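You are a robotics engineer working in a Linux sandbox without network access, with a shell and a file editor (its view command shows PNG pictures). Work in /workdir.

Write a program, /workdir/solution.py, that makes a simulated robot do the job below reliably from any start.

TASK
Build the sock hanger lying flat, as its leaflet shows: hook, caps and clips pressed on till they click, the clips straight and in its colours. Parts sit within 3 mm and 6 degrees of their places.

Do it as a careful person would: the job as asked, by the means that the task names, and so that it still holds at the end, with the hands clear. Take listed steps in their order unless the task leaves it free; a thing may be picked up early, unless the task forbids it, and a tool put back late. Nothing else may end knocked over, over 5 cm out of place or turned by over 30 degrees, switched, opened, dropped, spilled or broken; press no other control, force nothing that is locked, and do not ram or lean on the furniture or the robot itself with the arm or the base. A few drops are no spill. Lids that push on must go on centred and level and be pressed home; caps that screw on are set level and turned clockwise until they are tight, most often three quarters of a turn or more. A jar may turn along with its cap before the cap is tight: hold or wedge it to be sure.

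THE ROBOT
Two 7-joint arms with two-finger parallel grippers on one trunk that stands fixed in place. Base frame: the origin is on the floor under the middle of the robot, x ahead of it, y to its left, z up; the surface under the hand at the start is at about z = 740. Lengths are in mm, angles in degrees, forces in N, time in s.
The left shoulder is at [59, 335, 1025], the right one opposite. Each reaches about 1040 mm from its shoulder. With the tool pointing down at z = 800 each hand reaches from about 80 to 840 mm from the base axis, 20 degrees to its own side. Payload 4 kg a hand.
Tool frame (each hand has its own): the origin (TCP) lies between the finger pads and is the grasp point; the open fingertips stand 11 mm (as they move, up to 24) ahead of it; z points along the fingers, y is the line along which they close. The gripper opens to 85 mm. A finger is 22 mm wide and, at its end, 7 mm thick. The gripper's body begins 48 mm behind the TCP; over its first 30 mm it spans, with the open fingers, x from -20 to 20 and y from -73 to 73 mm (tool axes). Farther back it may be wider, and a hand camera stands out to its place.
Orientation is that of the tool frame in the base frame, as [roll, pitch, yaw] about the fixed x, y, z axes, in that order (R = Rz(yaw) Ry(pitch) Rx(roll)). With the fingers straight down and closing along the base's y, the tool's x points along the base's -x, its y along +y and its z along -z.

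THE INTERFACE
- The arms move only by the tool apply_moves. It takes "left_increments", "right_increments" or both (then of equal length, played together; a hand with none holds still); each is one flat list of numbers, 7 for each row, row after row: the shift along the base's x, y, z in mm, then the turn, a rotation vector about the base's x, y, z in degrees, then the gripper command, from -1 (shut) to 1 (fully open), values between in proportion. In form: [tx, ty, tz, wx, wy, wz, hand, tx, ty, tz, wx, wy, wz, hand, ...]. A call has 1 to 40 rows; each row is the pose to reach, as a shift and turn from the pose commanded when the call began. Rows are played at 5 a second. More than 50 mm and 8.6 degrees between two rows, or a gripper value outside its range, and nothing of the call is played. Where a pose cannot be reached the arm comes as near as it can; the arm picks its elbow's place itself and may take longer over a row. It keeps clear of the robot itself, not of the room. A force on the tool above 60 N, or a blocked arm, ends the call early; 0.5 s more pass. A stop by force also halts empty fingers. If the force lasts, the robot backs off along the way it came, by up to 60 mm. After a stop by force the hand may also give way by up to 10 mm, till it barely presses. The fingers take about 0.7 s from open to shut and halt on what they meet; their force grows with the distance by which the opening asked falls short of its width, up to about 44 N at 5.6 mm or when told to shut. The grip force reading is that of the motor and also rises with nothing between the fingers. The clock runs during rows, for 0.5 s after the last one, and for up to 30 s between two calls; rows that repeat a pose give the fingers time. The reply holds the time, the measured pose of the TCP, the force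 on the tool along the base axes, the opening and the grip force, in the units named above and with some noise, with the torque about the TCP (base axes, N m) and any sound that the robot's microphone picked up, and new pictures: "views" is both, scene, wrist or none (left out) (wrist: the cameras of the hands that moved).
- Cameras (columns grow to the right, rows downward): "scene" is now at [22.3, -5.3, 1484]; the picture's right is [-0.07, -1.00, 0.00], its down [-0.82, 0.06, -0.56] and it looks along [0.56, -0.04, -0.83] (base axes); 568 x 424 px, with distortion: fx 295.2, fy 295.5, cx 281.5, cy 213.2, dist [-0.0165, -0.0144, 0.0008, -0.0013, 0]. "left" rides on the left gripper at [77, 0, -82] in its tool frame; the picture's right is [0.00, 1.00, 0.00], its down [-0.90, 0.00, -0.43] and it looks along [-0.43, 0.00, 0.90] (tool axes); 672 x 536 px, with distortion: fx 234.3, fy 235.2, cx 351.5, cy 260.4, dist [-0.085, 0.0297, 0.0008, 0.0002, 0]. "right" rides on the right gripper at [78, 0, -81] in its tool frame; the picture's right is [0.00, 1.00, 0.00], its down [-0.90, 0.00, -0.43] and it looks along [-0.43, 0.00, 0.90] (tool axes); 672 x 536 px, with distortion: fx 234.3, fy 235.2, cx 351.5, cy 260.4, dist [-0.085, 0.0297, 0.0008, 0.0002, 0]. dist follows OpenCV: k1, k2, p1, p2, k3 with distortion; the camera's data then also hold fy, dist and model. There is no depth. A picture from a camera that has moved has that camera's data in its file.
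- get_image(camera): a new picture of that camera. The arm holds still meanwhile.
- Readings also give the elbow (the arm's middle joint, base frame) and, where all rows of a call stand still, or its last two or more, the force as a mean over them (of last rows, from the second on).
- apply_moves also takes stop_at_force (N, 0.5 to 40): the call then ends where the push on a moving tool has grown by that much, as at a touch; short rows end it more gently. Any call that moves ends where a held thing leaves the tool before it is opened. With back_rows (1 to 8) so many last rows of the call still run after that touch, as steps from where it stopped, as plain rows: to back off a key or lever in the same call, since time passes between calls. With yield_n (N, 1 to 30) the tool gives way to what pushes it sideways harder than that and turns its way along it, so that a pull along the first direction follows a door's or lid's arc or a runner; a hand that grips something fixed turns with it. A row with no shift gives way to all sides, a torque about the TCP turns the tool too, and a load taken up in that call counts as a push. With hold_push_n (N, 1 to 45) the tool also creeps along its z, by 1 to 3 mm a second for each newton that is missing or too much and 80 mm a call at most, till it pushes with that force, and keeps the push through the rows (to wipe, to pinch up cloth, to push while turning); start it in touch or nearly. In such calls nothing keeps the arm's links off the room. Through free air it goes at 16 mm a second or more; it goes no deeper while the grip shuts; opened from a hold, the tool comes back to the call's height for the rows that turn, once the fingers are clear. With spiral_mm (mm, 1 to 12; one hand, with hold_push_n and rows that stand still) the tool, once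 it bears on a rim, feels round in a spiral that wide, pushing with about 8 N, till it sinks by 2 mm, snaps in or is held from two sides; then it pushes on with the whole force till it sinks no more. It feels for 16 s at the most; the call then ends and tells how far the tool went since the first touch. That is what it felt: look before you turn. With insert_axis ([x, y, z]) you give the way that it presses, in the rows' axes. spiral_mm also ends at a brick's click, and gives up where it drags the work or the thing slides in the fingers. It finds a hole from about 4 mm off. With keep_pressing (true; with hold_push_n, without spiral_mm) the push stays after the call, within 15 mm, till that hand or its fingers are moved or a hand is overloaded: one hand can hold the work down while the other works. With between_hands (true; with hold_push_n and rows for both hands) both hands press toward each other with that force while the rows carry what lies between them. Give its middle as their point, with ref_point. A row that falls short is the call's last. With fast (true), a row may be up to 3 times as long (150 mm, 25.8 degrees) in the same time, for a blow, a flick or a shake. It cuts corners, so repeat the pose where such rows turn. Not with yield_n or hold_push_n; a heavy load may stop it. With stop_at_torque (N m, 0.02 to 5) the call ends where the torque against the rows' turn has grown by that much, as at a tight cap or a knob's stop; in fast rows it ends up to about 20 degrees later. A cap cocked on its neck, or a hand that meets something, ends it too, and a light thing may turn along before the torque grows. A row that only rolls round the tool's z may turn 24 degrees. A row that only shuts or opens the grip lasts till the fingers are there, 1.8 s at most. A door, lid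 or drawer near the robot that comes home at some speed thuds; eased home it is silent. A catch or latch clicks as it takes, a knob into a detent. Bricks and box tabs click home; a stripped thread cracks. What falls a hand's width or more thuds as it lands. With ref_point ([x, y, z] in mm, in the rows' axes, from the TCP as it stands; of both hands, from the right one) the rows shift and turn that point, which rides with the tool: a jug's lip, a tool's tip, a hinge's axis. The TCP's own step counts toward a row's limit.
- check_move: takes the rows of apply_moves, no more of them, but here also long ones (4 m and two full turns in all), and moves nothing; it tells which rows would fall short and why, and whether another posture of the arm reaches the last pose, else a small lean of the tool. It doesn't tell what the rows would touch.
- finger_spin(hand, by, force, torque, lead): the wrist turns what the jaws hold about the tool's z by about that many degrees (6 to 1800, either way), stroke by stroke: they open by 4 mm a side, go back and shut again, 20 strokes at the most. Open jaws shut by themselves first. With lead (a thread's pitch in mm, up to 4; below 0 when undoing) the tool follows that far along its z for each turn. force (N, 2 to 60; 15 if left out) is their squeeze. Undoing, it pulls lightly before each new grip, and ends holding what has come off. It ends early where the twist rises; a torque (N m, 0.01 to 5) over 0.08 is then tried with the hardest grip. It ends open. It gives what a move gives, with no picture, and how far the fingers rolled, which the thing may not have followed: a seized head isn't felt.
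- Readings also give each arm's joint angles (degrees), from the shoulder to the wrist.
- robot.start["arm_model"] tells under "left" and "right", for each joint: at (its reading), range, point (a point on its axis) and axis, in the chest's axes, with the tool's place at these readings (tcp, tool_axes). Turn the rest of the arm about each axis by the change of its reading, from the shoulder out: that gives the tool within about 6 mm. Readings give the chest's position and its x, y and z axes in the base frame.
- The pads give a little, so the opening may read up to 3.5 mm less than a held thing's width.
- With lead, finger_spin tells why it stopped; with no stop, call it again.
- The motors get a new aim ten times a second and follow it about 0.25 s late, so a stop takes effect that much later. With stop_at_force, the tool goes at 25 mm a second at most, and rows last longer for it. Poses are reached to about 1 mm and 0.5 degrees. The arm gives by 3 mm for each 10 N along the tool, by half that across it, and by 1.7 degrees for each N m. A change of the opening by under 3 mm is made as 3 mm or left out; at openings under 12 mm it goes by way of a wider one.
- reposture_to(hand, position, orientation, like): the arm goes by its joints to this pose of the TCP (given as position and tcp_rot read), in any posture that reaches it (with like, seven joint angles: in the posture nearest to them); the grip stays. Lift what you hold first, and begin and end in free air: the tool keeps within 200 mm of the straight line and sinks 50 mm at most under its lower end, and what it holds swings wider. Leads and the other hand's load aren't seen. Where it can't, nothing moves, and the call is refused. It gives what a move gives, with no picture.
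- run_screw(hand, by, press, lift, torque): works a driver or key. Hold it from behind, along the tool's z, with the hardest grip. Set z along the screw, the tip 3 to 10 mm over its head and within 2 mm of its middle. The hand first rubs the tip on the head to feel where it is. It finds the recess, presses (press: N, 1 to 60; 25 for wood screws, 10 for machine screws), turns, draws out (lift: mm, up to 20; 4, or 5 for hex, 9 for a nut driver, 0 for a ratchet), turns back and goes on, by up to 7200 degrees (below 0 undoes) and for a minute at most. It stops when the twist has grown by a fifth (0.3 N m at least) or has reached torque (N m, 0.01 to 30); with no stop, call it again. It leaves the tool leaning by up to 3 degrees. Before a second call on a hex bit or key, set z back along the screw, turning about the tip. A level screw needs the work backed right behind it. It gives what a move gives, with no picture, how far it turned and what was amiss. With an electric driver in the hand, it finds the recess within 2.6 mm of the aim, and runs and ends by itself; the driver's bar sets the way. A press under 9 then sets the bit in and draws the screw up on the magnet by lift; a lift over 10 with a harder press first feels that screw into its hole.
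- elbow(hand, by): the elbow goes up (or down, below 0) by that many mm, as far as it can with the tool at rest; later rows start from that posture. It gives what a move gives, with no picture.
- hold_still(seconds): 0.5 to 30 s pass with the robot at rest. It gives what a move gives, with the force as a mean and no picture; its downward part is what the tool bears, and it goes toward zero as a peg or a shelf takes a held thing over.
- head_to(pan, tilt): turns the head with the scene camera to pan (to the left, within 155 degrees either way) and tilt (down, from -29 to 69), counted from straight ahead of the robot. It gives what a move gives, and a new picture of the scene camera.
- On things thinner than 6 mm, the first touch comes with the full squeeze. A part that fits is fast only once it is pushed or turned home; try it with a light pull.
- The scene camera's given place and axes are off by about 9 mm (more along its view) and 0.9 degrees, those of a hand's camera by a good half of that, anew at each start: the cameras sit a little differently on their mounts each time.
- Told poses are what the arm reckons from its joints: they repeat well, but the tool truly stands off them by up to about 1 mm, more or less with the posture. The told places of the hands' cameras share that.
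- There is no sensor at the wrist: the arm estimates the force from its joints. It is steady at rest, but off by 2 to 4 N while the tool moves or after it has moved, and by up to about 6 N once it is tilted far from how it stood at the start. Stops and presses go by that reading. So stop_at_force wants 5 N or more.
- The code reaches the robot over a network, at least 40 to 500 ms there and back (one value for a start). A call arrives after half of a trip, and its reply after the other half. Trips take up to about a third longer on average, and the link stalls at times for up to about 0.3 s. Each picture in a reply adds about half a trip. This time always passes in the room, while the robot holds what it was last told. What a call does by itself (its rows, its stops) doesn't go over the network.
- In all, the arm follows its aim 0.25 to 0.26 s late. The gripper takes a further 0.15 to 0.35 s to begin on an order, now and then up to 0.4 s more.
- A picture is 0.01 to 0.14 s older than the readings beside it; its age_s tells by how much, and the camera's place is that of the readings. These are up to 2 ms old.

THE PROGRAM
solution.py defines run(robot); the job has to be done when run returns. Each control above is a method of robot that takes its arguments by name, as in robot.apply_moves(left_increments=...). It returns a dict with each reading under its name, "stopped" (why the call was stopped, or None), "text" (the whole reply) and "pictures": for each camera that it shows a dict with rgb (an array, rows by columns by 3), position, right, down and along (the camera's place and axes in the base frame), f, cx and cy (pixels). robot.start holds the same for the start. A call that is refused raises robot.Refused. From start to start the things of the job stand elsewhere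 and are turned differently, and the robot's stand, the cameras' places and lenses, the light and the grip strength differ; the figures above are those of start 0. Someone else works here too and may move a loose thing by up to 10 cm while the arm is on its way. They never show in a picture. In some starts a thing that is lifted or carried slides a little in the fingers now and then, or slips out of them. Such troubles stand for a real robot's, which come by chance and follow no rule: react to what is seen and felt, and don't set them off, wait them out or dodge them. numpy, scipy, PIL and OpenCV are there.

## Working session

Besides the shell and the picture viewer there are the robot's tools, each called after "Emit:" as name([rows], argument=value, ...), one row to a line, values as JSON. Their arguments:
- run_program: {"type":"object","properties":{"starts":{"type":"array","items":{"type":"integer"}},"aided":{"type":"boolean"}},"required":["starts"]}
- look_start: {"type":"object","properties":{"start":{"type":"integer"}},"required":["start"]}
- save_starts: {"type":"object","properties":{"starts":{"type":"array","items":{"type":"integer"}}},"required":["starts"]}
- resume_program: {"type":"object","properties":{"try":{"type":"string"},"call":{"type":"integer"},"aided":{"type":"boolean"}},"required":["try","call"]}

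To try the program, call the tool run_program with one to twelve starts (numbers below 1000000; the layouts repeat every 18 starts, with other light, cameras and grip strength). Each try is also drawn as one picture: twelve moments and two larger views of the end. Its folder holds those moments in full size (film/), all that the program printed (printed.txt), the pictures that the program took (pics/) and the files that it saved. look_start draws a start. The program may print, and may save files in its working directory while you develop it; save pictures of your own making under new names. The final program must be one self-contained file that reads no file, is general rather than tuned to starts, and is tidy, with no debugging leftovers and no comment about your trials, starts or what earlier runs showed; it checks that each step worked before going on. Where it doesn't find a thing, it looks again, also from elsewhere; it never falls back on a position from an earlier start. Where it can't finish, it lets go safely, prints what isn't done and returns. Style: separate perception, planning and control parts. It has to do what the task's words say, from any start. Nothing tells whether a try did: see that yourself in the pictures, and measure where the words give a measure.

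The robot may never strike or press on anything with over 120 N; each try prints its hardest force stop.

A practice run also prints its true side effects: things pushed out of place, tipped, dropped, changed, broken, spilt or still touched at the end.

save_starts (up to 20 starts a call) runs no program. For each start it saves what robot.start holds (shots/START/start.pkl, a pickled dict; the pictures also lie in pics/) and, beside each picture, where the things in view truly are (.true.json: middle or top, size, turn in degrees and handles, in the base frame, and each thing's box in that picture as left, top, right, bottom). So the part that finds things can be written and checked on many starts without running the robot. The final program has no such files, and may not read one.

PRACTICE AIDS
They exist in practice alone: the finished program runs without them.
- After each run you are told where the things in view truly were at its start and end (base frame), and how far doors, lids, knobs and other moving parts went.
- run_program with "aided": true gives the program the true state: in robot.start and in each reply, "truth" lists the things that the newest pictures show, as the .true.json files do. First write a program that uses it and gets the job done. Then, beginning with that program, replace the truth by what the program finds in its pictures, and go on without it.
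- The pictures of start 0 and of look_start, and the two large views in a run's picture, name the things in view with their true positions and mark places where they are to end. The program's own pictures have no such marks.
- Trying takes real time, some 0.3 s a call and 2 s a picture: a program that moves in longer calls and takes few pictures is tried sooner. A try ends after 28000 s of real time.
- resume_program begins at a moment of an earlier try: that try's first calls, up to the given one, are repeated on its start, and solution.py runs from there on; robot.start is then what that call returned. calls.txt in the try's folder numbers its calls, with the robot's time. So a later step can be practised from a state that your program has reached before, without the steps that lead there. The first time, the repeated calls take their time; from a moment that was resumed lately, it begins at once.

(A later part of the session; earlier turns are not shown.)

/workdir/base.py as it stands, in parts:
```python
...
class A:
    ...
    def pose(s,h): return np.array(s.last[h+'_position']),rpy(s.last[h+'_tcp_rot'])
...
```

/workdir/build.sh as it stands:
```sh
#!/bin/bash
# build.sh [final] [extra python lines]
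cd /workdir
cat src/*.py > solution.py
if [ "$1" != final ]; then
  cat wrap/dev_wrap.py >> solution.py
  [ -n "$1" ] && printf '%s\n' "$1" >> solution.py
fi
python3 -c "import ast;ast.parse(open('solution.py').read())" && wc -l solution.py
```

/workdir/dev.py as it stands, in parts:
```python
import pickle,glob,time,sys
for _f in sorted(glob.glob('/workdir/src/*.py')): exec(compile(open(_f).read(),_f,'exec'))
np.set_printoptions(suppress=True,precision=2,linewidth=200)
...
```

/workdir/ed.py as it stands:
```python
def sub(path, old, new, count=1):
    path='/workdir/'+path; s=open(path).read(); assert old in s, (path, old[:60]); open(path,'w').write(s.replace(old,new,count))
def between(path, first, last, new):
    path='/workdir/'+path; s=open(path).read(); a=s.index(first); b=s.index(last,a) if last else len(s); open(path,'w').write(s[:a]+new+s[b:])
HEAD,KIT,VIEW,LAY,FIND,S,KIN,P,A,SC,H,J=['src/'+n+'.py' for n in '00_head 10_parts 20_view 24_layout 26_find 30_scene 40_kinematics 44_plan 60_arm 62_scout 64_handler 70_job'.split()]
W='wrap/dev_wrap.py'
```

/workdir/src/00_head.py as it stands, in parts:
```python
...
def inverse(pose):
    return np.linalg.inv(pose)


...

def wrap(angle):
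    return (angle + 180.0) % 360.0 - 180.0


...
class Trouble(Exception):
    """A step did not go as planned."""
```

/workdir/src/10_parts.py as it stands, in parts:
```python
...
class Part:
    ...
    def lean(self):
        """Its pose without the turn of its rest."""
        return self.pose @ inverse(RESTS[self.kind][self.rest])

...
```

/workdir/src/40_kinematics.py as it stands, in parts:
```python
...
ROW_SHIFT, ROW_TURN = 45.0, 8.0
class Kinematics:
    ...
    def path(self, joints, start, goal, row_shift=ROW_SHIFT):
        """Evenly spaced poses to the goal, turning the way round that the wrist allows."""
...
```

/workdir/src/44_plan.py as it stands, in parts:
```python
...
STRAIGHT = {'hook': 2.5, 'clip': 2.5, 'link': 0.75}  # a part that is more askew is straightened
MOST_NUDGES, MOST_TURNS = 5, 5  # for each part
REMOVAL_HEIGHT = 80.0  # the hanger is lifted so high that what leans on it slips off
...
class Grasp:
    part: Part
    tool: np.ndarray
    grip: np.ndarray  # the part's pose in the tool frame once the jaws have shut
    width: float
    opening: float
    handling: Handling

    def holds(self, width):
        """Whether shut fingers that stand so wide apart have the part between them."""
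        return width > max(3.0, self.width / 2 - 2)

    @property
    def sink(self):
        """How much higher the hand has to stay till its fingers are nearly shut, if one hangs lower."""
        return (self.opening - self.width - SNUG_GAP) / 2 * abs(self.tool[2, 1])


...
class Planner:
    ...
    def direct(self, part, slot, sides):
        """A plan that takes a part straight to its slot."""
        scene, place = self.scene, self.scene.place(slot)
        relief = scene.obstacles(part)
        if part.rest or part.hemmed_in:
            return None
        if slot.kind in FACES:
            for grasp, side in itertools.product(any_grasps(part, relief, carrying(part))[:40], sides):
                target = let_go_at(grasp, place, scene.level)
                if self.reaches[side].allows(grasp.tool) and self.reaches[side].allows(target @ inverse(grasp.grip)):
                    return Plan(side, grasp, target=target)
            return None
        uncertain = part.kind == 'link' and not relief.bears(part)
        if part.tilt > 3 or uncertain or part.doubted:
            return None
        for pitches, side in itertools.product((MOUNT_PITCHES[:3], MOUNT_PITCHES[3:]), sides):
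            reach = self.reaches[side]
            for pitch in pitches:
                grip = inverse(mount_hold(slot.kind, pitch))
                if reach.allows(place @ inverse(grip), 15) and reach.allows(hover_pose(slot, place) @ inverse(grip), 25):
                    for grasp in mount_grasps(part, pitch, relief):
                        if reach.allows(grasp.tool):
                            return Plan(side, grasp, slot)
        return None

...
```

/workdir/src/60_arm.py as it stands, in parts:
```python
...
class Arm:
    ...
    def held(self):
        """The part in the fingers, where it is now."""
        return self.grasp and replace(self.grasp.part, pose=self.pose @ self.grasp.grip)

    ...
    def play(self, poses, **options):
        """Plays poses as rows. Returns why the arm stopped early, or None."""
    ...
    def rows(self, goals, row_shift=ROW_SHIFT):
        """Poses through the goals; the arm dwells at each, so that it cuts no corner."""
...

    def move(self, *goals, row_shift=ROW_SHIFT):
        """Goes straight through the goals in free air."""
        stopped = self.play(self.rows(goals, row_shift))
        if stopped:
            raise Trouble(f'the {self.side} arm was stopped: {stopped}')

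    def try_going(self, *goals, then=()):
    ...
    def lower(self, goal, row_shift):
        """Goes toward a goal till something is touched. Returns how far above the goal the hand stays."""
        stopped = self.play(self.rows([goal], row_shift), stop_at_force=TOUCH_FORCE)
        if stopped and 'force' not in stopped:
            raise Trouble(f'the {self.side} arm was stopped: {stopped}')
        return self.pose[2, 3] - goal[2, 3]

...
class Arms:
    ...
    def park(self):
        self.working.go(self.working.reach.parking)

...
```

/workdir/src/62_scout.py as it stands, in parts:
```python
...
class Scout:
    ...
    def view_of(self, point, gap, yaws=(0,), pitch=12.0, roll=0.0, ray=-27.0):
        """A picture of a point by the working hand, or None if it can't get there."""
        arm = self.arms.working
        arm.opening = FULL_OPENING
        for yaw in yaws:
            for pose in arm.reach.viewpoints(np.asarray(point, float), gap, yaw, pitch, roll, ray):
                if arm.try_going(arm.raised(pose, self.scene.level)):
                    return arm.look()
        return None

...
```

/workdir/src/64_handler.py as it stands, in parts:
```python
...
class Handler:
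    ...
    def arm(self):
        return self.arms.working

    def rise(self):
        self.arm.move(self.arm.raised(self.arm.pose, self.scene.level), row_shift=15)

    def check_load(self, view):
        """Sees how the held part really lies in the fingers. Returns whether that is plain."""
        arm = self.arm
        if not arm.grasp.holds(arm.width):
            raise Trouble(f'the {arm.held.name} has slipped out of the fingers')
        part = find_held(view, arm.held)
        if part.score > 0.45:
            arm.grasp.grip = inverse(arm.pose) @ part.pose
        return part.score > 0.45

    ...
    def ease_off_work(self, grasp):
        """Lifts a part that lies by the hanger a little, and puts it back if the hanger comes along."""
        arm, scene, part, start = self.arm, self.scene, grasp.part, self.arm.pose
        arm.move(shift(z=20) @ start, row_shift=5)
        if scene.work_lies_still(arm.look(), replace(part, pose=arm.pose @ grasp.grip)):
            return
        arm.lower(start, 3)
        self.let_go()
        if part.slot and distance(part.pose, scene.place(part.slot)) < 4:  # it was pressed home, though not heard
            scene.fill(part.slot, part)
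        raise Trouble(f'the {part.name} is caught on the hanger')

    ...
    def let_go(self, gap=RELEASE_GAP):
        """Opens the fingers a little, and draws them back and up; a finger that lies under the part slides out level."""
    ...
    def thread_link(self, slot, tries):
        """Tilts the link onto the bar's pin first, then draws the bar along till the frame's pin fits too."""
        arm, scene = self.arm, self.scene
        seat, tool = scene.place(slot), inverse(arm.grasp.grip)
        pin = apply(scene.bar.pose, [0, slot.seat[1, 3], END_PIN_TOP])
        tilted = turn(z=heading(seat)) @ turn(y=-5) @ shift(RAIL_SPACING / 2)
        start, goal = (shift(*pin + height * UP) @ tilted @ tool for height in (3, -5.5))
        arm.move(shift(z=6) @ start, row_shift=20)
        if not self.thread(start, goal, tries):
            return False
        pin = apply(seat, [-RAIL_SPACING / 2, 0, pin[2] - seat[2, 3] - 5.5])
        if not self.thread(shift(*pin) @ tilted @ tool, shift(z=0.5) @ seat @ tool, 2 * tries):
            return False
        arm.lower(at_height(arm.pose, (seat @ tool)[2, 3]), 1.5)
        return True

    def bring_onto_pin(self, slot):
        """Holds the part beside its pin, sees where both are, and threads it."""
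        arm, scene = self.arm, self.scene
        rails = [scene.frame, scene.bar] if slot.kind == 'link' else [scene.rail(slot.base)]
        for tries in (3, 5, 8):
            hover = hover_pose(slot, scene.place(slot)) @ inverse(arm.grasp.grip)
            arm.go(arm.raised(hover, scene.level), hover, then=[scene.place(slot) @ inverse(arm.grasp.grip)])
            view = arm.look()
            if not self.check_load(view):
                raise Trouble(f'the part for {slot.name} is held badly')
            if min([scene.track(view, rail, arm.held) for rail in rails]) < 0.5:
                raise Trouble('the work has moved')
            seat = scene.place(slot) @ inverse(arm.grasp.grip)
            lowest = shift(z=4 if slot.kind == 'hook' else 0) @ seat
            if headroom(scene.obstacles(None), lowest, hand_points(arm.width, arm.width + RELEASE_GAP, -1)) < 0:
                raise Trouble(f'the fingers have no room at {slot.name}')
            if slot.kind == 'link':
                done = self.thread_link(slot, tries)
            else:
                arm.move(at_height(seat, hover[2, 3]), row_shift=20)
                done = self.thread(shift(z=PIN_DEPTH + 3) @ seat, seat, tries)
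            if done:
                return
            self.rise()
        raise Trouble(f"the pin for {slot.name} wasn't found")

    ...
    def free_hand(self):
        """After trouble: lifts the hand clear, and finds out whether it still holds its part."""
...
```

```bash
cd /workdir && cat > /tmp/e.py <<'EOF'
import sys; sys.path.insert(0,'/workdir')
from ed import *
sub(HEAD, '''def wrap(angle):''', '''def slope(pose):
    """How far a pose's z leans from the vertical."""
    return np.degrees(np.arccos(np.clip(pose[2, 2], -1.0, 1.0)))


def wrap(angle):''')
sub(KIT, '''    @property
    def tilt(self):
        return np.degrees(np.arccos(min(1.0, self.lean[2, 2])))

''', '')
sub(P, "if part.tilt > 3 or", "if slope(part.lean) > 3 or")
sub(P, "MOST_NUDGES, MOST_TURNS", "MOST_SAG = {'hook': 7.0, 'link': 6.0, 'cap': 6.0, 'clip': 3.0}  # in the fingers, of a part that is to be mounted\nMOST_NUDGES, MOST_TURNS")
sub(A, '''    def move(self, *goals, row_shift=ROW_SHIFT):
        """Goes straight through the goals in free air."""
        stopped = self.play(self.rows(goals, row_shift))
        if stopped:
            raise Trouble(f'the {self.side} arm was stopped: {stopped}')
''', '''    def check(self, stopped):
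        if self.grasp and not self.grasp.holds(self.width):
            raise Trouble(f'the {self.grasp.part.name} has slipped out of the fingers')
        if stopped:
            raise Trouble(f'the {self.side} arm was stopped: {stopped}')

    def move(self, *goals, row_shift=ROW_SHIFT):
        """Goes straight through the goals in free air."""
        self.check(self.play(self.rows(goals, row_shift)))
''')
sub(A, '''        if stopped and 'force' not in stopped:
            raise Trouble(f'the {self.side} arm was stopped: {stopped}')
''', '''        self.check(None if stopped and 'force' in stopped else stopped)
''')
sub(H, '''        if not arm.grasp.holds(arm.width):
            raise Trouble(f'the {arm.held.name} has slipped out of the fingers')
        part = find_held''', '''        part = find_held''')
sub(H, '''        arm, scene = self.arm, self.scene
        rails = [scene.frame''', '''        arm, scene, intended = self.arm, self.scene, self.arm.grasp.grip
        rails = [scene.frame''')
sub(H, "if not self.check_load(view):\n                raise Trouble(f'the part for", "if not self.check_load(view) or slope(inverse(intended) @ arm.grasp.grip) > MOST_SAG[slot.kind]:\n                raise Trouble(f'the part for")
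sub(H, '''        arm = self.arm
        if arm.grasp:
            underside''', '''        arm = self.arm
        self.free_hand()
        if arm.grasp:
            underside''')
sub(H, '''            self.let_go()
        self.rise()
        self.arms.park()''', '''            self.let_go()
        self.arms.park()''')
EOF
python3 /tmp/e.py; grep -n "\.tilt" src/*.py wrap/*.py t_sim.py dev.py; grep -h "held " runs/03[0-3]*/log.txt | grep clip | awk -F'[][]' '{print $6}' | awk '{printf "%.0f ", sqrt($1*$1+$2*$2)*2}' | tr ' ' '\n' | sort -n | uniq -c
```

```text
t_sim.py:28:        if verbose: print(f'{time.time()-t0:.1f}s',side[0],p.name,f'r{p.rest} t{p.tilt:.0f}',ps(p.pose),ts(g.tool),f'w{g.width:.0f}/{g.opening:.0f}','->',plan.slot.name if plan.slot else ps(plan.target)+ts(plan.target@inverse(g.grip)))
     22 0
     61 1
     21 2
      1 3
      1 4
      4 6
      2 9
      1 16
```

```bash
cd /workdir && cat src/20_view.py src/24_layout.py
```

```text
# ======================================================================================
# Perception: pictures, colours and outlines
# ======================================================================================

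WOOD_TINT = np.array([0.20, 0.0, -0.35])  # log of the board's red and blue over its green
CONTRASTS = {  # the mix of red, green and blue in which a colour stands out from its surroundings
    'red': (1.0, -1.2, 0.0), 'yellow': (0.0, 0.75, -1.0), 'blue': (-0.8, 0.0, 1.0), 'teal': (-1.0, 1.0, 0.0),
    'white': (0.0, 0.0, 0.7), 'black': (-0.4, -0.5, 0.0), 'lit teal': (-1.0, 1.0, 0.0)}
FACE_COLOURS = {'frame': 'white', 'bar': 'lit teal'}
HUES = CLIP_COLOURS + ('teal', 'wood')  # these show in the shade too


def ramp(value, middle, width):
    return np.clip((value - middle) / width + 0.5, 0, 1)


def sample(image, pixels):
    pixels = np.asarray(pixels, np.float32)
    return cv2.remap(image, pixels[..., 0], pixels[..., 1], cv2.INTER_LINEAR, borderMode=cv2.BORDER_REPLICATE)


def grown(mask, by):
    kernel = cv2.getStructuringElement(cv2.MORPH_ELLIPSE, (2 * abs(by) + 1,) * 2)
    return (cv2.dilate if by > 0 else cv2.erode)(mask.astype(np.uint8), kernel) > 0


@dataclass
class Camera:
    """What is learnt about a hand's camera: how it really sits, and its colour cast."""
    mount: np.ndarray = field(default_factory=lambda: np.eye(4))
    cast: np.ndarray = field(default_factory=lambda: np.zeros(3))
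    calibrated: bool = False


class View:
    """A hand camera's picture, with the lens and the hand that took it."""

    def __init__(self, picture, camera, tool, width):
        self.rgb, self.camera, self.tool, self.width = np.asarray(picture['rgb']), camera, tool, width
        axes = np.array([picture['right'], picture['down'], picture['along']], float).T
        self.told = shift(*picture['position'])
        self.told[:3, :3] = Rotation.from_matrix(axes).as_matrix()
        self.lens = np.array([[picture['f'], 0, picture['cx']],
                              [0, picture.get('fy', picture['f']), picture['cy']], [0, 0, 1]], float)
        self.distortion = np.array(picture.get('dist', np.zeros(5)), float)
        self.known = {}

    @property
    def pose(self):
        return self.told @ self.camera.mount

    def project(self, local):
        """The pixels of points given in the camera's own axes."""
        x, y = np.moveaxis(local[..., :2] / np.maximum(local[..., 2:], 1.0), -1, 0)
        k1, k2, p1, p2, k3 = self.distortion
        square = np.minimum(x * x + y * y, 4.0)
        radial = 1 + square * (k1 + square * (k2 + square * k3))
        bent = np.stack([x * radial + 2 * p1 * x * y + p2 * (square + 2 * x * x),
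                         y * radial + 2 * p2 * x * y + p1 * (square + 2 * y * y)], -1)
        return np.clip(bent * np.diag(self.lens)[:2] + self.lens[:2, 2], -3000, 3000)

    def pixels(self, points):
        return self.project(apply(inverse(self.pose), points))

    def rays(self, pixels):
        plane = cv2.undistortPointsIter(np.array(pixels, float).reshape(-1, 1, 2), self.lens, self.distortion,
                                        None, None, (3, 12, 1e-6)).reshape(-1, 2)
        return np.c_[plane, np.ones(len(plane))]

    def on_level(self, pixels, z):
        """The points at height z that are seen at these pixels."""
        rays = self.rays(pixels) @ self.pose[:3, :3].T
        return self.pose[:3, 3] + rays * (z - self.pose[2, 3]) / np.minimum(rays[:, 2:], -0.05)

    def draw(self, shape, local, zoom=1):
        """A shape's mask at a pose in the camera's axes, and its top left pixel; zoomed masks are cropped."""
        points, ends = apply(local, np.vstack(shape)), np.cumsum([len(solid) for solid in shape])
        corners, size = self.project(points), np.array(self.rgb.shape[1::-1])
        low = np.clip(np.floor(corners.min(0)) - 2, -4, size) if zoom > 1 else np.zeros(2)
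        high = np.clip(np.ceil(corners.max(0)) + 3, low + 1, size + 4) if zoom > 1 else size
        mask = np.zeros((zoom * (high - low)).astype(int)[::-1], np.uint8)
        corners = np.round((corners - low) * zoom * 16).astype(np.int32)
        for first, last, depth in zip([0, *ends], ends, np.minimum.reduceat(points[:, 2], [0, *ends[:-1]])):
            if depth > 5:
                cv2.fillConvexPoly(mask, cv2.convexHull(corners[first:last]), 1, cv2.LINE_8, 4)
        return mask, low

    def mask(self, shape, pose):
        return self.draw(shape, inverse(self.pose) @ pose)[0] > 0

    def silhouette(self, parts, margin=4):
        solids = [apply(part.pose, solid) for part in parts for solid in SHAPES[part.kind]]
        return grown(self.mask(solids, np.eye(4)), margin) if solids else np.zeros(self.rgb.shape[:2], bool)

    def share(self, part):
        """How much of a part is in free view."""
        return float(sample(self.clear, self.pixels(apply(part.pose, CLOUDS[part.kind][None, ::7]))).mean())

    def outline(self, shape, local):
        """Points on a shape's outline: their pixels, outward normals and places on the shape."""
        zoom, span = 4, 6
        mask, corner = self.draw(shape, local, zoom)
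        loops = [loop[:, 0] / zoom + corner for loop in cv2.findContours(mask, cv2.RETR_LIST, cv2.CHAIN_APPROX_NONE)[0]
                 if len(loop) > 5 * span]
        if not loops:
            return np.zeros((0, 2)), np.zeros((0, 2)), np.zeros((0, 3))
        pixels = np.vstack([(sum(np.roll(loop, i, 0) for i in range(-2, 3)) / 5)[::span] for loop in loops])
        along = np.vstack([(np.roll(loop, -span, 0) - np.roll(loop, span, 0))[::span] for loop in loops])
        normals = along[:, ::-1] * [-1, 1] / (np.linalg.norm(along, axis=1)[:, None] + 1e-9)
        corners = apply(local, np.vstack(shape))
        depths = corners[cKDTree(self.project(corners)).query(pixels)[1], 2:]
        return pixels, normals, apply(inverse(local), self.rays(pixels) * depths)

    def remembered(self, name, compute):
        key = name, self.camera.calibrated, self.camera.cast.tobytes()
            self.known[key] = compute()

    @property
    def clear(self):
        """The pixels that the hand doesn't hide."""
        def compute():
            clear = ~grown(self.mask(hand_shape(self.width), self.tool), 1 if self.camera.calibrated else 24)
            clear[[0, 1, -2, -1]] = clear[:, [0, 1, -2, -1]] = False
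            return clear.astype(np.uint8)
        return self.remembered('clear', compute)

    @property
    def logs(self):
        """The log of red, green and blue, without the camera's cast."""
        return self.remembered('logs', lambda: np.log(cv2.GaussianBlur(self.rgb.astype(np.float32), (0, 0), 0.7) + 8)
                               - self.camera.cast.astype(np.float32))

    def matte(self, colour):
        """How surely each pixel has a colour, from 0 to 1."""
        def compute():
            light = self.logs[..., 1]
            red, blue = self.logs[..., 0] - light, self.logs[..., 2] - light
            if colour == 'white':
                small = cv2.resize(light * 40, None, fx=0.25, fy=0.25, interpolation=cv2.INTER_AREA).astype(np.uint8)
                light = light - cv2.resize(cv2.medianBlur(small, 21), light.shape[::-1]) / np.float32(40)
            return {
                'red': lambda: ramp(red + 0.5 * blue, 0.22, 0.2),
                'yellow': lambda: np.minimum(ramp(-blue - 1.7 * red, 0.15, 0.14), ramp(red - 0.5 * blue, 0.25, 0.08)),
                'blue': lambda: ramp(blue, 0.05, 0.12),
                'teal': lambda: np.minimum(ramp(-red - 0.5 * blue, 0.2, 0.16), ramp(0.02, blue, 0.06)),
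                'wood': lambda: np.minimum(ramp(-blue, 0.235, 0.08), ramp(0.32, red, 0.04)),
                'neutral': lambda: np.minimum(ramp(0.21, np.abs(blue), 0.08), ramp(0.2, np.abs(red), 0.08)),
                'white': lambda: np.minimum(self.matte('neutral'), ramp(light, 0.1, 0.1)),
                'grey': lambda: np.maximum(0, 1 - self.matte('wood') - self.matte('coloured')),
                'coloured': lambda: sum(self.matte(colour) for colour in CLIP_COLOURS + ('teal',)),
            }[colour]().astype(np.float32)
        return self.remembered(colour, compute)

    def contrast(self, colour):
        def compute():
            light = cv2.GaussianBlur(self.rgb[..., 1].astype(np.float32), (0, 0), 15) + 20
            return np.exp(self.logs) @ np.float32(CONTRASTS[colour]) / light
        return self.remembered(colour + ' contrast', compute)

    def edges(self, colour, pixels, normals, reach):
        """How far out along each normal the edge of a thing of this colour lies, and how plain it is."""
        steps = np.arange(-2 * reach - 4, 2 * reach + 5) / 2
        lines = pixels[:, None] + normals[:, None] * steps[:, None]
        if colour == 'grey':
            profile, wood = sample(self.logs, lines), sample(self.matte('wood'), lines)
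            drop = np.where(wood.max(1, keepdims=True) > 0.7, wood[:, 4:] - wood[:, :-4],
                            np.linalg.norm(profile[:, :-4] - profile[:, 4:], axis=2) * 2)
        else:
            profile = sample(self.matte(colour) if reach > 2 and colour in HUES else self.contrast(colour), lines)
            drop = (profile[:, :-4] - profile[:, 4:] + profile[:, 1:-3] - profile[:, 3:-1]) * 1.5
        steps, rows = steps[2:-2], np.arange(len(pixels))
        best = np.argmax((drop * np.exp(-0.5 * (steps / reach) ** 2))[:, 1:-1], axis=1) + 1
        for _ in range(2):
            best = np.clip(best + np.argmax([drop[rows, best + i] for i in (-1, 0, 1)], 0) - 1, 1, len(steps) - 2)
        before, peak, after = (drop[rows, best + i] for i in (-1, 0, 1))
        offsets = steps[best] + np.clip((before - after) / np.minimum(before - 2 * peak + after, -1e-6), -1, 1) / 4
        return offsets, ramp(peak, 0.16, 0.2)

    def shows(self, pixels, normals, hidden=None):
        """Which outline points have a free view to both sides."""
        clear = self.clear if hidden is None else self.clear * ~hidden
        return sample(clear, pixels[:, None] + normals[:, None] * np.array([-1.5, 2.5])[:, None]).min(1) > 0


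def align(targets, local_pose, spread, reaches):
    """Finds the parameters at which a thing's outline lies on the edges in the pictures.

    Each target is a view, a shape, its colour and the pixels that hide it. local_pose(parameters, view) is the
    thing's pose in that camera's axes, spread tells how far from zero each parameter may be, and reaches how many
    pixels each pass searches. Also returns the share of the outline that was found.
    """
    count = len(spread)
    spread = np.append(spread, 0.15)  # the last parameter is by how many pixels blur swells the shape
    parameters, found = np.zeros(count + 1), 0.0
    for reach in reaches:
        slopes, offsets, weights = [], [], []
        for view, shape, colour, hidden in targets:
            local = local_pose(parameters[:count], view)
            pixels, normals, points = view.outline(shape, local)
            shown = view.shows(pixels, normals, hidden) if len(pixels) else np.zeros(0, bool)
            if shown.sum() < 8:
                continue
            pixels, normals, points = pixels[shown], normals[shown], points[shown]
            offset, weight = view.edges(colour, pixels + parameters[count] * normals, normals, reach)
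            base = view.project(apply(local, points))
            moved = [view.project(apply(local_pose(parameters[:count] + step, view), points)) - base
                     for step in np.eye(count) * 0.05]
            slopes.append(np.c_[(np.array(moved) * normals).sum(2).T / 0.05, np.ones(len(points))])
            offsets.append(offset)
            weights.append(weight)
        if not slopes:
            return parameters[:count], 0.0
        slopes, offsets, weights = np.vstack(slopes), np.hstack(offsets), np.hstack(weights)
        step = np.zeros(count + 1)
        for scale in np.array([1.0, 0.5, 0.3, 0.25, 0.25]) * reach:
            trust = weights / (1 + ((offsets - slopes @ step) / scale) ** 2)
            step = np.linalg.solve(slopes.T @ (slopes * trust[:, None]) + np.diag(spread ** -2.0),
                                   slopes.T @ (trust * offsets) - parameters / spread ** 2)
        parameters = parameters + step
        found = float(np.mean(weights * np.exp(-0.5 * (offsets - slopes @ step) ** 2)))
    return parameters[:count], found


def fit(targets, pose, pivot, spread, reaches):
    """Shifts and turns a pose onto the pictures. The six spreads are along and about the pivot's axes."""
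    free = np.flatnonzero(spread)

    def posed(parameters):
        motion = np.zeros(6)
        motion[free] = parameters
        return pivot @ shift(*motion[:3]) @ turn(*motion[3:]) @ inverse(pivot) @ pose

    parameters, found = align(targets, lambda parameters, view: inverse(view.pose) @ posed(parameters),
                              np.array(spread)[free], reaches)
    return posed(parameters), found


def calibrate(views, frame):
    """Finds how a camera really sits on its hand from its views of the frame, and with that the frame's pose."""
    camera, first = views[0].camera, views[0].camera.mount

    def posed(parameters):
        return (first @ shift(*parameters[:3]) @ turn(*parameters[3:6]),
                frame @ shift(*parameters[6:9]) @ turn(z=parameters[9]))

    def local_pose(parameters, view):
        mount, pose = posed(parameters)
        return inverse(view.told @ mount) @ pose

    parameters, found = align([(view, FACES['frame'], 'white', None) for view in views], local_pose,
                              [8, 8, 8, 1, 1, 1, 20, 20, 8, 5], [20, 14, 10, 6, 4, 2, 2])
    camera.mount, frame = posed(parameters)
    return frame, found


# ======================================================================================
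# Perception: the board, the frame and the leaflet
# ======================================================================================

class TopView:
    """A level grid onto which pictures are laid, to be searched for shapes."""

    def __init__(self, centre, half_size, step):
        self.step = step
        axes = [c + step * np.arange(-(half // step), half // step + 1) for c, half in zip(centre[:2], half_size)]
        self.points = np.stack(np.meshgrid(*axes, [centre[2]], indexing='ij'), -1)[:, :, 0]

    def lay(self, view, image):
        """The image on the grid, and where the view is free."""
        pixels = view.pixels(self.points)
        return sample(image, pixels), sample(view.clear, pixels) > 0

    def mosaic(self, views, colour):
        """From -1 where the views agree that the colour is absent to 1 where it is there."""
        laid = [self.lay(view, 2 * view.matte(colour) - 1) for view in views]
        return np.float32(sum(image * seen for image, seen in laid) / np.maximum(sum(seen for _, seen in laid), 1))

    def stencil(self, shape, pose, margin):
        """A shape's footprint around the middle of a square with a margin."""
        solids = [apply(pose, solid)[:, 1::-1] / self.step for solid in shape]
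        half = int(np.linalg.norm(np.vstack(solids), axis=1).max() + margin / self.step) + 1
        mask = np.zeros((8 * half + 4,) * 2, np.uint8)
        for solid in solids:
            cv2.fillConvexPoly(mask, cv2.convexHull(np.round((solid + half) * 4 + 1.5).astype(np.int32)), 1)
        return cv2.resize(np.float32(mask), None, fx=0.25, fy=0.25, interpolation=cv2.INTER_AREA)

    def search(self, evidence, shape, pose, yaws, rim):
        """The x, y and yaw at which the shape is most plainly filled and its rim empty, and how plainly."""
        inside = self.stencil(shape, pose, rim)
        outside = grown(inside > 0.5, round(rim / self.step)) * (1 - inside)
        template = np.float32(inside / inside.sum() - outside / outside.sum()) / 2
        best = (-1.0,)
        for yaw in yaws:
            scores = cv2.filter2D(evidence, -1, rotated(template, yaw), borderType=cv2.BORDER_CONSTANT)
            index = np.unravel_index(np.argmax(scores), scores.shape)
            best = max(best, (float(scores[index]), *self.points[index][:2], yaw))
        return best[1:], best[0]


def rotated(template, yaw):
    middle = (len(template) - 1) / 2
    return cv2.warpAffine(template, cv2.getRotationMatrix2D((middle, middle), float(yaw), 1), template.shape[:2])


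def level_fit(views, shape, colour, pose, reaches):
    return fit([(view, shape, colour, None) for view in views], pose, pose, [20, 20, 0, 0, 0, 5], reaches)


def find_board(views):
    """The middle of the wooden board's top, or None."""
    level = TABLE_HEIGHT + BOARD_THICKNESS
    grid = TopView((600, 0, level), (400, 760), 8)
    (x, y, yaw), score = grid.search(grid.mosaic(views, 'wood'), BOARD, np.eye(4), np.arange(-15, 16, 3), 32)
    return level_fit(views, BOARD, 'wood', shift(x, y, level) @ turn(z=yaw), [14, 8, 4])[0] if score > 0.4 else None


def find_rim(views, board):
    """How much of the table lies before the board: it ends where the picture darkens along its whole width."""
    back, across = np.meshgrid(np.arange(4.0, 120.0), np.arange(-480, 480, 8.0), indexing='ij')
    points = apply(board, np.stack([-BOARD_DEPTH / 2 - back, across, 0 * back - BOARD_THICKNESS], -1))
    steps = []
    for view in views:
        pixels = view.pixels(points)
        logs, seen = sample(view.logs, pixels), sample(view.clear, pixels) > 0
        steps.append(np.where(seen[:-4] & seen[4:], np.tanh(5 * (logs[:-4] - logs[4:])[..., 2]), 0))
    return float(back[2 + np.argmax(np.hstack(steps).sum(1)), 0])


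def measure_cast(view, board):
    """A camera's colour cast, from its view of the board."""
    logs, seen = TopView(place_of(board), (140, 400), 6).lay(view, view.logs)
    return view.camera.cast + np.median(logs[seen] - logs[seen][:, 1:2], axis=0) - WOOD_TINT


def find_rail(views, board, kind, colour, yaws=range(0, 360, 4)):
    """The pose of the frame or the bar as it lies the right way up on the board, or None."""
    grid = TopView(place_of(board) + RAIL_HEIGHT * UP, (180, 440), 3)
    best = (0.3, None)
    for view in views:
        (x, y, yaw), score = grid.search(grid.mosaic([view], colour), FACES[kind], np.eye(4), yaws, 9)
        if score > best[0]:
            guess = shift(x, y, board[2, 3]) @ turn(z=yaw)
            best = score, level_fit([view], FACES[kind], FACE_COLOURS[kind], guess, [8, 4, 2])[0]
    return best[1]


def on_leaflet(across, up):
    """Points of the paper in the leaflet's axes: across runs to the reader's right from the middle."""
    across, up = np.broadcast_arrays(across, up)
    lean = np.radians(LEAFLET_LEAN)
    return np.stack([up * np.sin(lean), -across, up * np.cos(lean)], -1)


PAPER = [on_leaflet([x, x, x + 30, x + 30], [y, y + 33, y, y + 33])
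         for x in np.arange(-LEAFLET_WIDTH / 2, LEAFLET_WIDTH / 2, 30) for y in np.arange(0, LEAFLET_HEIGHT, 33)]
LEAFLET_STAND = [tile * [1, 1.04, height] for tile in PAPER for height in (0, 0.33, 0.66, 1)]


def find_leaflet(view, board):
    """The middle of the leaflet's lower edge, where the bright paper meets the table, or None."""
    half, along, up = LEAFLET_WIDTH / 2, np.linspace(-190, 190, 16), np.linspace(15, 120, 8)
    inner = np.vstack([on_leaflet(along, 5), on_leaflet(half - 7, up), on_leaflet(7 - half, up)])
    outer = np.vstack([on_leaflet(along, -7), on_leaflet(half + 7, up), on_leaflet(-7 - half, up)])
    light = cv2.GaussianBlur(view.logs[..., 1], (0, 0), 1.5)
    offsets = TopView((BOARD_DEPTH / 2 + 105, 0, -BOARD_THICKNESS), (80, 240), 5).points.reshape(-1, 1, 3)
    best = (0.4, None)
    for yaw in np.arange(-24, 24.1, 1.5):
        pixels = [view.pixels(apply(board, offsets + apply(turn(z=yaw), points))) for points in (inner, outer)]
        seen = sample(view.clear, pixels[0]) * sample(view.clear, pixels[1])
        scores = (seen * np.tanh(4 * (sample(light, pixels[0]) - sample(light, pixels[1])))).mean(1)
        if scores.max() > best[0]:
            best = scores.max(), board @ shift(*offsets[np.argmax(scores), 0]) @ turn(z=yaw)
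    if best[1] is None:
        return None
    return level_fit([view], PAPER, 'white', best[1], [8, 4, 3])[0]


PLAN_MIDDLE, PLAN_ROWS, PLAN_SCALE = 102.0, (41.5, 17.5), 0.2374  # the leaflet's drawing "from above"


def read_colours(view, leaflet):
    """The colours of the frame's and the bar's clips from left to right, or None."""
    step, reach = 0.5, 14.0
    across, up = np.meshgrid(PLAN_MIDDLE + np.arange(-55, 55, step), np.arange(-8, 66, step))
    pixels = view.pixels(apply(leaflet, on_leaflet(across, up)))
    logs = sample(view.logs, pixels)
    logs = (logs - np.median(logs, axis=(0, 1))) * sample(view.clear, pixels)[..., None]
    strokes = cv2.blur(logs, (int(2.5 / step), int(9 / step)))
    tints = np.stack([strokes[..., 0] - strokes[..., 1], strokes[..., 2] - strokes[..., 1]], -1)
    rows = np.round((np.repeat(PLAN_ROWS, 6) - up[0, 0]) / step).astype(int)
    columns = np.round((PLAN_MIDDLE - PLAN_SCALE * np.tile(CLIP_PINS, 2) - across[0, 0]) / step).astype(int)
    dark, gap = -strokes[..., 1], round(PLAN_SCALE * CLIP_PINS[2] / step)
    shifts = itertools.product(range(-int(8 / step), int(8 / step)), range(-int(reach / step), int(reach / step)))
    down, right = max(shifts, key=lambda s: np.sum(
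        2 * dark[rows + s[0], columns + s[1]] - dark[rows + s[0], columns + s[1] + gap]
        - dark[rows + s[0], columns + s[1] - gap] + 4 * np.linalg.norm(tints[rows + s[0], columns + s[1]], axis=1)))
    matches = tints[rows + down, columns + right] @ np.array([[1.0, 0.0], [0.1, -1.0], [-0.6, 0.8]]).T
    ranked = np.sort(matches, axis=1)
    if (ranked[:, 2] - ranked[:, 1]).min() < 0.06:
        return None
    colours = [CLIP_COLOURS[i] for i in np.argmax(matches, axis=1)]
    return colours[:6], colours[6:]
```

```bash
cd /workdir && cat src/26_find.py
```

```text
# ======================================================================================
# Perception: the parts
# ======================================================================================

ROOM_ROUND_WORK = 14.0  # that the fingers need


class Relief:
    """The height of the table, the board and some parts, on a 1 mm grid."""
    CORNER, SIZE = np.array([100, -900]), (1000, 1800)

    def __init__(self, board, rim, parts=()):
        self.board, self.rim = board, rim
        self.heights = np.full(self.SIZE, board[2, 3] - BOARD_THICKNESS, np.float32)
        solids = [apply(board, box(-BOARD_DEPTH / 2, BOARD_DEPTH / 2, -BOARD_WIDTH / 2, BOARD_WIDTH / 2, 0, 0)[0])]
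        solids += [apply(part.pose, solid) for part in parts for solid in SHAPES[part.kind]]
        for solid in sorted(solids, key=lambda solid: solid[:, 2].max()):
            corners = np.round((solid[:, :2] - self.CORNER)[:, ::-1] * 16).astype(np.int32)
            cv2.fillConvexPoly(self.heights, cv2.convexHull(corners), float(solid[:, 2].max()), cv2.LINE_8, 4)

    def look_up(self, grid, points):
        index = np.clip(np.round(points[..., :2] - self.CORNER).astype(int), 0, np.array(self.SIZE) - 1)
        return grid[index[..., 0], index[..., 1]]

    def at(self, points):
        return self.look_up(self.heights, points)

    @cached_property
    def footing(self):
        return cv2.erode(self.heights, np.ones((3, 3)))

    @cached_property
    def spaces(self):
        level = self.board[2, 3]
        bare = (np.abs(self.heights - level) < 0.01) | (np.abs(self.heights - level + BOARD_THICKNESS) < 0.01)
        return cv2.distanceTransform(np.uint8(bare), cv2.DIST_L2, 3)

    def space(self, points):
        """The level distance to the nearest part."""
        return self.look_up(self.spaces, points)

    def crowds(self, part):
        return self.space(apply(part.pose, CLOUDS[part.kind][::5])).min() < ROOM_ROUND_WORK

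    def on_board(self, points, margin=0.0):
        x, y, _ = np.moveaxis(np.abs(apply(inverse(self.board), points)), -1, 0)
        return (x < BOARD_DEPTH / 2 - margin) & (y < BOARD_WIDTH / 2 - margin)

    def bears(self, part):
        """Whether a part lies wholly over the board."""
        return bool(self.on_board(apply(part.pose, HULLS[part.kind])).all())

    def on_table(self, points):
        x, y, _ = np.moveaxis(apply(inverse(self.board), points), -1, 0)
        return (-self.rim < x + BOARD_DEPTH / 2) & (x < BOARD_DEPTH / 2 + 200) & (abs(y) < TABLE_WIDTH / 2 - 25)

    def settle(self, kind, rest, x, y, yaw):
        """The pose in which a part comes to lie lowest with its middle over x, y."""
        pose = lying(kind, rest, x, y, yaw, 0.0)
        middle, points = apply(pose, MIDDLES[kind]), apply(pose, CLOUDS[kind])
        under = self.look_up(self.footing, middle + 0.9 * (points - middle))  # what barely overlaps an edge slips off
        if np.ptp(under) == 0:
            return shift(z=under[0]) @ pose
        slopes = np.linspace(-0.45, 0.45, 31)
        slopes = np.array(list(itertools.product(slopes, slopes)), np.float32)
        bearing = points[:, 2] < points[:, 2].min() + 11
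        arms = np.float32(apply(turn(z=-yaw), points - middle)[bearing, :2])
        lifts = (np.float32(under - points[:, 2])[bearing] - slopes @ arms.T).max(1)
        best = np.argmin(lifts + np.linalg.norm(slopes, axis=1))
        tilt = apply(turn(z=yaw), np.degrees(np.arctan([slopes[best, 1], -slopes[best, 0], 0])))
        return shift(z=lifts[best]) @ turned_about(pose, middle, tilt)


def telling(view, relief, colour, hidden):
    """The pixels at which a colour would show. Grey does so only against the board."""
    clear = (view.clear > 0) & ~hidden
    if colour == 'grey':
        clear &= view.remembered('board', lambda: grown(view.mask(BOARD, relief.board), -3))
    return clear


def refit(view, relief, part, reaches, hidden):
    """The part as it lies according to this view, scored by its outline and its colour."""
    colour, pose, found = part.colour, part.pose, 0.0
    for reach in reaches:
        pivot = shift(*apply(pose, MIDDLES[part.kind]))
        spin = 0 if part.kind == 'cap' and part.rest != 1 else 15
        pose, found = fit([(view, SHAPES[part.kind], colour, hidden)], pose, pivot, [8, 8, 0, 0, 0, spin], [reach])
        if reach > 2:
            part = replace(part, pose=pose)
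            pose = relief.settle(part.kind, part.rest, *part.middle[:2], part.yaw)
    inside = view.mask(SHAPES[part.kind], pose)
    if (inside & (view.clear > 0) & ~hidden).sum() < 0.3 * inside.sum() + 10:
        return replace(part, pose=pose, score=0.0)
    if colour == 'black':
        return replace(part, pose=pose, score=found)
    clear = telling(view, relief, colour, hidden)
    filled, spilt = (view.matte(colour)[area & clear] for area in (inside, grown(inside, 6) & ~inside))
    return replace(part, pose=pose, score=(found + (filled.sum() + 16) / (len(filled) + 20)) / 2
                   - spilt.sum() / (len(spilt) + 20))


def best_fit(view, relief, guesses, hidden):
    """The one of several guesses at a part that matches the view best."""
    guesses = sorted((refit(view, relief, guess, [8, 5], hidden) for guess in guesses), key=lambda part: -part.score)
    guesses = [refit(view, relief, guess, [3, 2, 2], hidden) for guess in guesses[:4]]
    return max(guesses, key=lambda part: part.score + (0.04 if part.rest == 0 else 0))


def patches(mask, least):
    """The pixels of each patch in a mask."""
    count, labels, stats, _ = cv2.connectedComponentsWithStats(mask.astype(np.uint8))
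    return [np.argwhere(labels == i)[:, ::-1] for i in range(1, count) if stats[i, cv2.CC_STAT_AREA] >= least]


def seems_upside_down(view, part, hidden):
    """Whether a part that was fitted upside down really lies so."""
    def light(x, y):
        return sample(view.logs.max(2), view.pixels(apply(part.pose, np.stack(np.broadcast_arrays(x, y, 0), -1))))

    if part.kind == 'cap':  # its hole is darker than its rim
        points = np.outer([2.2, 3.0, 5.0, 6.0], np.exp(1j * np.radians(np.arange(0, 360, 15))))
        circles = light(points.real, points.imag)
        return np.median(circles[2:].mean(0) - circles[:2].min(0)) > 0.45
    if part.kind == 'clip':  # its stem lies in the shade of its wings
        along = np.linspace(-38, -29, 7)
        stem, *wings = light(along, np.outer([0, 1, -1], np.interp(along, (-44, -13), (4.7, 7.35)))).mean(1)
        return min(wings) - stem > 0.25
    target = view, SHAPES['link'], 'grey', hidden  # a link's eyes are then raised, so they seem farther apart
    return fit([target], part.pose, shift(*part.middle), [3, 3, 10, 0, 0, 3], [5, 5, 3, 2])[0][2, 3] > part.pose[2, 3] - 1


def which_way_up(view, relief, part, hidden):
    """Settles whether a part that lies flat is upright or upside down, which its outline hardly tells."""
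    last = len(RESTS[part.kind]) - 1
    if part.kind in ('bar', 'hook') or 0 < part.rest < last:
        return part

    def fitted(rest):
        guess = replace(part, pose=relief.settle(part.kind, rest, *part.middle[:2], part.yaw), rest=rest)
        return part if rest == part.rest else refit(view, relief, guess, [5, 3, 2], hidden)

    flipped = fitted(last)
    return flipped if seems_upside_down(view, flipped, hidden) else fitted(0)


def match_patch(view, relief, kind, colour, evidence, grid, hidden):
    """The part that best explains a patch of colour."""
    guesses, yaws = [], np.arange(0, 360, 3 if kind == 'bar' else 8)
    for rest in range(len(RESTS[kind])):
        flat = lying(kind, rest, 0, 0, 0, 0)
        if rest == 0 or kind == 'hook':
            axis = grid.search(evidence, SHAPES[kind], flat, yaws, 8)[0][2]
        for yaw in (axis,) if kind == 'hook' or (kind == 'link' and rest != 1) else (axis, axis + 180):
            place = grid.search(evidence, SHAPES[kind], flat, yaw + yaws[:5] - yaws[2], 8)[0]
            guesses.append(Part(kind, colour, relief.settle(kind, rest, *place), rest))
    return which_way_up(view, relief, best_fit(view, relief, guesses, hidden), hidden)


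def find_by_colour(view, relief, colour, wanted, hidden):
    """The clips, the hook and the bar, or the links on the board, at the places that are wanted."""
    level, parts = relief.board[2, 3] + 6, []
    clear = telling(view, relief, colour, hidden)
    mask = (view.matte(colour) > 0.5) & clear
    queue = patches(grown(grown(mask, 1), -1), 60)
    while queue:
        pixels = queue.pop()
        points = view.on_level(pixels[::3], level)
        centre, sides, _ = cv2.minAreaRect(np.float32(points[:, :2]))
        centre, length = np.r_[centre, level], max(sides)
        if not 45 < length < 420 or not relief.on_table(centre) or not wanted(points).any():
            continue
        kind = {'teal': 'bar' if length > 150 else 'hook', 'grey': 'link'}.get(colour, 'clip')
        image = -np.float32(clear)
        image[pixels[:, 1], pixels[:, 0]] = 1
        grid = TopView(centre, [length / 2 + 25] * 2, 4 if kind == 'bar' else 2)
        part = match_patch(view, relief, kind, colour, np.multiply(*grid.lay(view, image)), grid, hidden)
        if part.score > (0.55 if kind == 'link' else 0.35):
            parts.append(part)
            queue += patches((image > 0) & ~grown(view.mask(SHAPES[kind], part.pose), 3), max(60, len(pixels) // 4))
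    return parts


def edge_field(image):
    """The doubled direction of the edges as complex numbers, whose length nears 1 for plain edges."""
    slopes = [cv2.Sobel(image, cv2.CV_32F, *order, scale=0.125) for order in ((0, 1), (1, 0))]
    doubled = ((slopes[0] + 1j * slopes[1]) ** 2).sum(2)
    return doubled / (np.abs(doubled) + 0.025 ** 2)


def roundness(edges, step, radii):
    """How well the edges around each point follow circles of these radii."""
    half = int(max(radii) / step) + 2
    offsets = step * (np.arange(-half, half + 1)[:, None] + 1j * np.arange(-half, half + 1))
    kernel = sum(np.exp(-0.5 * ((np.abs(offsets) - radius) / step) ** 2) / radius for radius in radii)
    kernel = kernel * np.exp(2j * np.angle(offsets)) * (offsets != 0) / kernel.sum()
    return sum(cv2.filter2D(np.float32(part(edges)), -1, np.float32(part(kernel))) for part in (np.real, np.imag))


def plain_edges(view, relief, hidden):
    """A grid under the camera, and on it the edges that no coloured part accounts for."""
    camera = place_of(view.pose)
    height = camera[2] - relief.board[2, 3]
    grid = TopView(camera - (height - 2) * UP, [1.1 * height + 60] * 2, max(1.0, height / 240))
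    logs, seen = grid.lay(view, view.logs)
    seen &= grid.lay(view, np.uint8(grown(view.matte('coloured') > 0.5, 4) | hidden))[0] == 0
    seen &= grown(relief.on_table(grid.points - 11 * UP), -4)
    x, y, _ = np.moveaxis(np.abs(apply(inverse(relief.board), grid.points)), -1, 0)
    seen &= np.abs(np.maximum(x - BOARD_DEPTH / 2, y - BOARD_WIDTH / 2)) > 2 + grid.step
    return grid, edge_field(logs) * seen


def find_links(view, relief, wanted, hidden):
    """The grey links. They hardly differ from the table, so there they are found by the run of their edges."""
    links = [link for link in find_by_colour(view, relief, 'grey', wanted, hidden) if relief.bears(link)]
    hidden = hidden | view.silhouette(links)
    grid, edges = plain_edges(view, relief, hidden)
    layers = np.dstack([edges.real, edges.imag, roundness(edges, grid.step, (3.4, 9)),
                        grid.lay(view, view.matte('wood'))[0]]).astype(np.float32)

    def ahead(image, along, across=0.0):
        return np.roll(image, (round(along / grid.step), round(across / grid.step)), (0, 1))

    best, best_yaw = np.zeros(edges.shape, np.float32), np.zeros(edges.shape)
    for yaw in range(0, 180, 3):
        real, imaginary, eyes, wood = cv2.split(rotated(layers, -yaw))
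        lines = -np.cos(np.radians(2 * yaw)) * real - np.sin(np.radians(2 * yaw)) * imaginary
        lines = cv2.dilate(cv2.blur(np.float32(lines), (1, int(90 / grid.step))), np.ones((1, 3)))
        lines -= 0.8 * np.maximum(np.maximum(ahead(lines, 100), ahead(lines, -100)), 0)
        eyes = cv2.dilate(eyes, np.ones((3, 3)))
        scores = (np.minimum(ahead(lines, 0, 6), ahead(lines, 0, -6)) + np.minimum(ahead(eyes, 48), ahead(eyes, -48))
                  - cv2.blur(wood, (3, int(90 / grid.step))))
        scores = rotated(scores, yaw)
        best_yaw[scores > best] = yaw
        best = np.maximum(best, scores)
    best *= wanted(grid.points) & relief.on_table(grid.points)
    while best.max() > 0.65 and len(links) < 2:
        index = np.unravel_index(np.argmax(best), best.shape)
        guess = Part('link', 'grey', relief.settle('link', 0, *grid.points[index][:2], best_yaw[index]))
        link = best_fit(view, relief, [guess], hidden)
        links += [link] * (not relief.bears(link))
        best[np.linalg.norm(grid.points - grid.points[index], axis=2) < 45] = 0
    return links


def find_caps(view, relief, wanted, hidden):
    """The black caps, as dark spots of their size."""
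    grid, edges = plain_edges(view, relief, hidden)
    light = grid.lay(view, view.logs[..., 0])[0]
    size = int(25 / grid.step) | 1
    closed = cv2.morphologyEx(cv2.GaussianBlur(light, (0, 0), 1), cv2.MORPH_CLOSE, np.ones((size, size)))
    dark = cv2.GaussianBlur(closed - light, (0, 0), 4 / grid.step)
    scores = np.minimum(dark, 0.6) + cv2.GaussianBlur(roundness(edges, grid.step, (7.5, 9, 10.5)), (0, 0), 1)
    scores *= wanted(grid.points) & relief.on_table(grid.points)
    caps = []
    for _ in range(6):
        if scores.max() < 0.8:
            break
        index = np.unravel_index(np.argmax(scores), scores.shape)
        x, y, _ = view.on_level(view.pixels(grid.points[index]), relief.at(grid.points[index]) + 6)[0]
        guesses = [Part('cap', 'black', lying('cap', rest, x, y, yaw, relief.at(np.array([x, y]))), rest)
                   for rest, yaw in [(0, 0), (2, 0)] + [(1, yaw) for yaw in range(0, 360, 30)]]
        cap = which_way_up(view, relief, best_fit(view, relief, guesses, hidden), hidden)
        if cap.score > 0.65 and view.matte('coloured')[view.mask(SHAPES['cap'], cap.pose)].mean() < 0.15:
            caps.append(cap)
        scores[np.linalg.norm(grid.points - grid.points[index], axis=2) < 16] = 0
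    return caps
```

```bash
cd /workdir && sed -i 's/{p.tilt:.0f}/{slope(p.lean):.0f}/' t_sim.py; grep -n "held " runs/03[0-3]*/log.txt | awk -F'[][]' '{split($6,a," "); t=sqrt(a[1]^2+a[2]^2); if (($0~/clip/ && t>1.4) || ($0~/hook/ && t>4) || ($0~/link/ && t>3)) print t, $0}' | sed 's/  */ /g' | cut -c1-200
```

```text
8.2122 runs/030_start10/log.txt:144: held yellow clip r0 [529.4 58.7 773.1 h0.6 t8.3] s0.62 moved [ 1.83 -0.07 2.47] [-0.19 -8.21 0.65]
3.03371 runs/033_start53/log.txt:262: held grey link r0 [717.9 -278.0 792.8 h-31.4 t2.9] s0.88 moved [ 0.47 -0.73 1.91] [ 0.15 3.03 -1.36]
3.98011 runs/033_start54/log.txt:321: held grey link r0 [569.7 380.0 790.6 h-30.1 t4.3] s0.84 moved [ 1.4 -0.59 -0.06] [ 0.03 -3.98 -0.06]
4.57631 runs/033_start54/log.txt:846: held yellow clip r0 [481.5 -91.1 770.2 h-0.9 t4.9] s0.62 moved [ 4.02 -0.35 -0.74] [ 0.49 -4.55 -0.9 ]
2.82512 runs/033_start54/log.txt:863: held yellow clip r0 [477.2 -90.2 769.3 h0.4 t2.6] s0.67 moved [-0.65 -0.15 -1.38] [ 0.17 -2.82 0.55]
2.98007 runs/033_start55/log.txt:167: held red clip r0 [612.1 348.3 791.5 h0.3 t3.0] s0.84 moved [0.25 0.09 0.94] [-0.02 -2.98 -0.35]
1.93889 runs/033_start55/log.txt:905: held red clip r3 [617.7 -166.3 807.2 h157.9 t178.1] s0.84 moved [-0.07 -1.49 -1.77] [-0.27 1.92 -1.57]
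3.10537 runs/033_start55/log.txt:1146: held red clip r3 [589.9 -134.7 793.4 h0.5 t64.2] s0.77 moved [ 0.56 -2.66 1.35] [-3.03 -0.68 -2.51]
4.67001 runs/033_start55/log.txt:1206: held blue clip r0 [621.4 504.6 789.5 h1.4 t4.5] s0.76 moved [-0.9 0.1 -1.49] [-0.01 4.67 0.48]
2.78115 runs/033_start56/log.txt:883: held red clip r0 [500.3 248.4 789.7 h30.3 t3.0] s0.79 moved [-0.64 0.42 -0.76] [0.08 2.78 0.62]
```

```bash
cd /workdir && ./build.sh 'MOST_TROUBLES = 14; MOST_STEPS = 160' && timeout 500 python3 t_sim.py '[3]' | tail -3; df -h /workdir | tail -1
```

```text
2789 solution.py
0.2s r yellow clip r1 t0 [698 -367 749.3 h2] [644 -375 775.9 y2 p0 r-0] w14/40 -> [533 -181 754.6 h0][479 -164 776.1 y0 p0 r-53]
0.0s r yellow clip r0 t0 [533 -179 749.0 h0] [507 -179 777.4 y0 p12 r-0] w19/35 -> the bar's clip 3
3 done 29 plans 10 transfers 4 switches 3s
/dev/vda        252G  3.3G   78G   4% /
```

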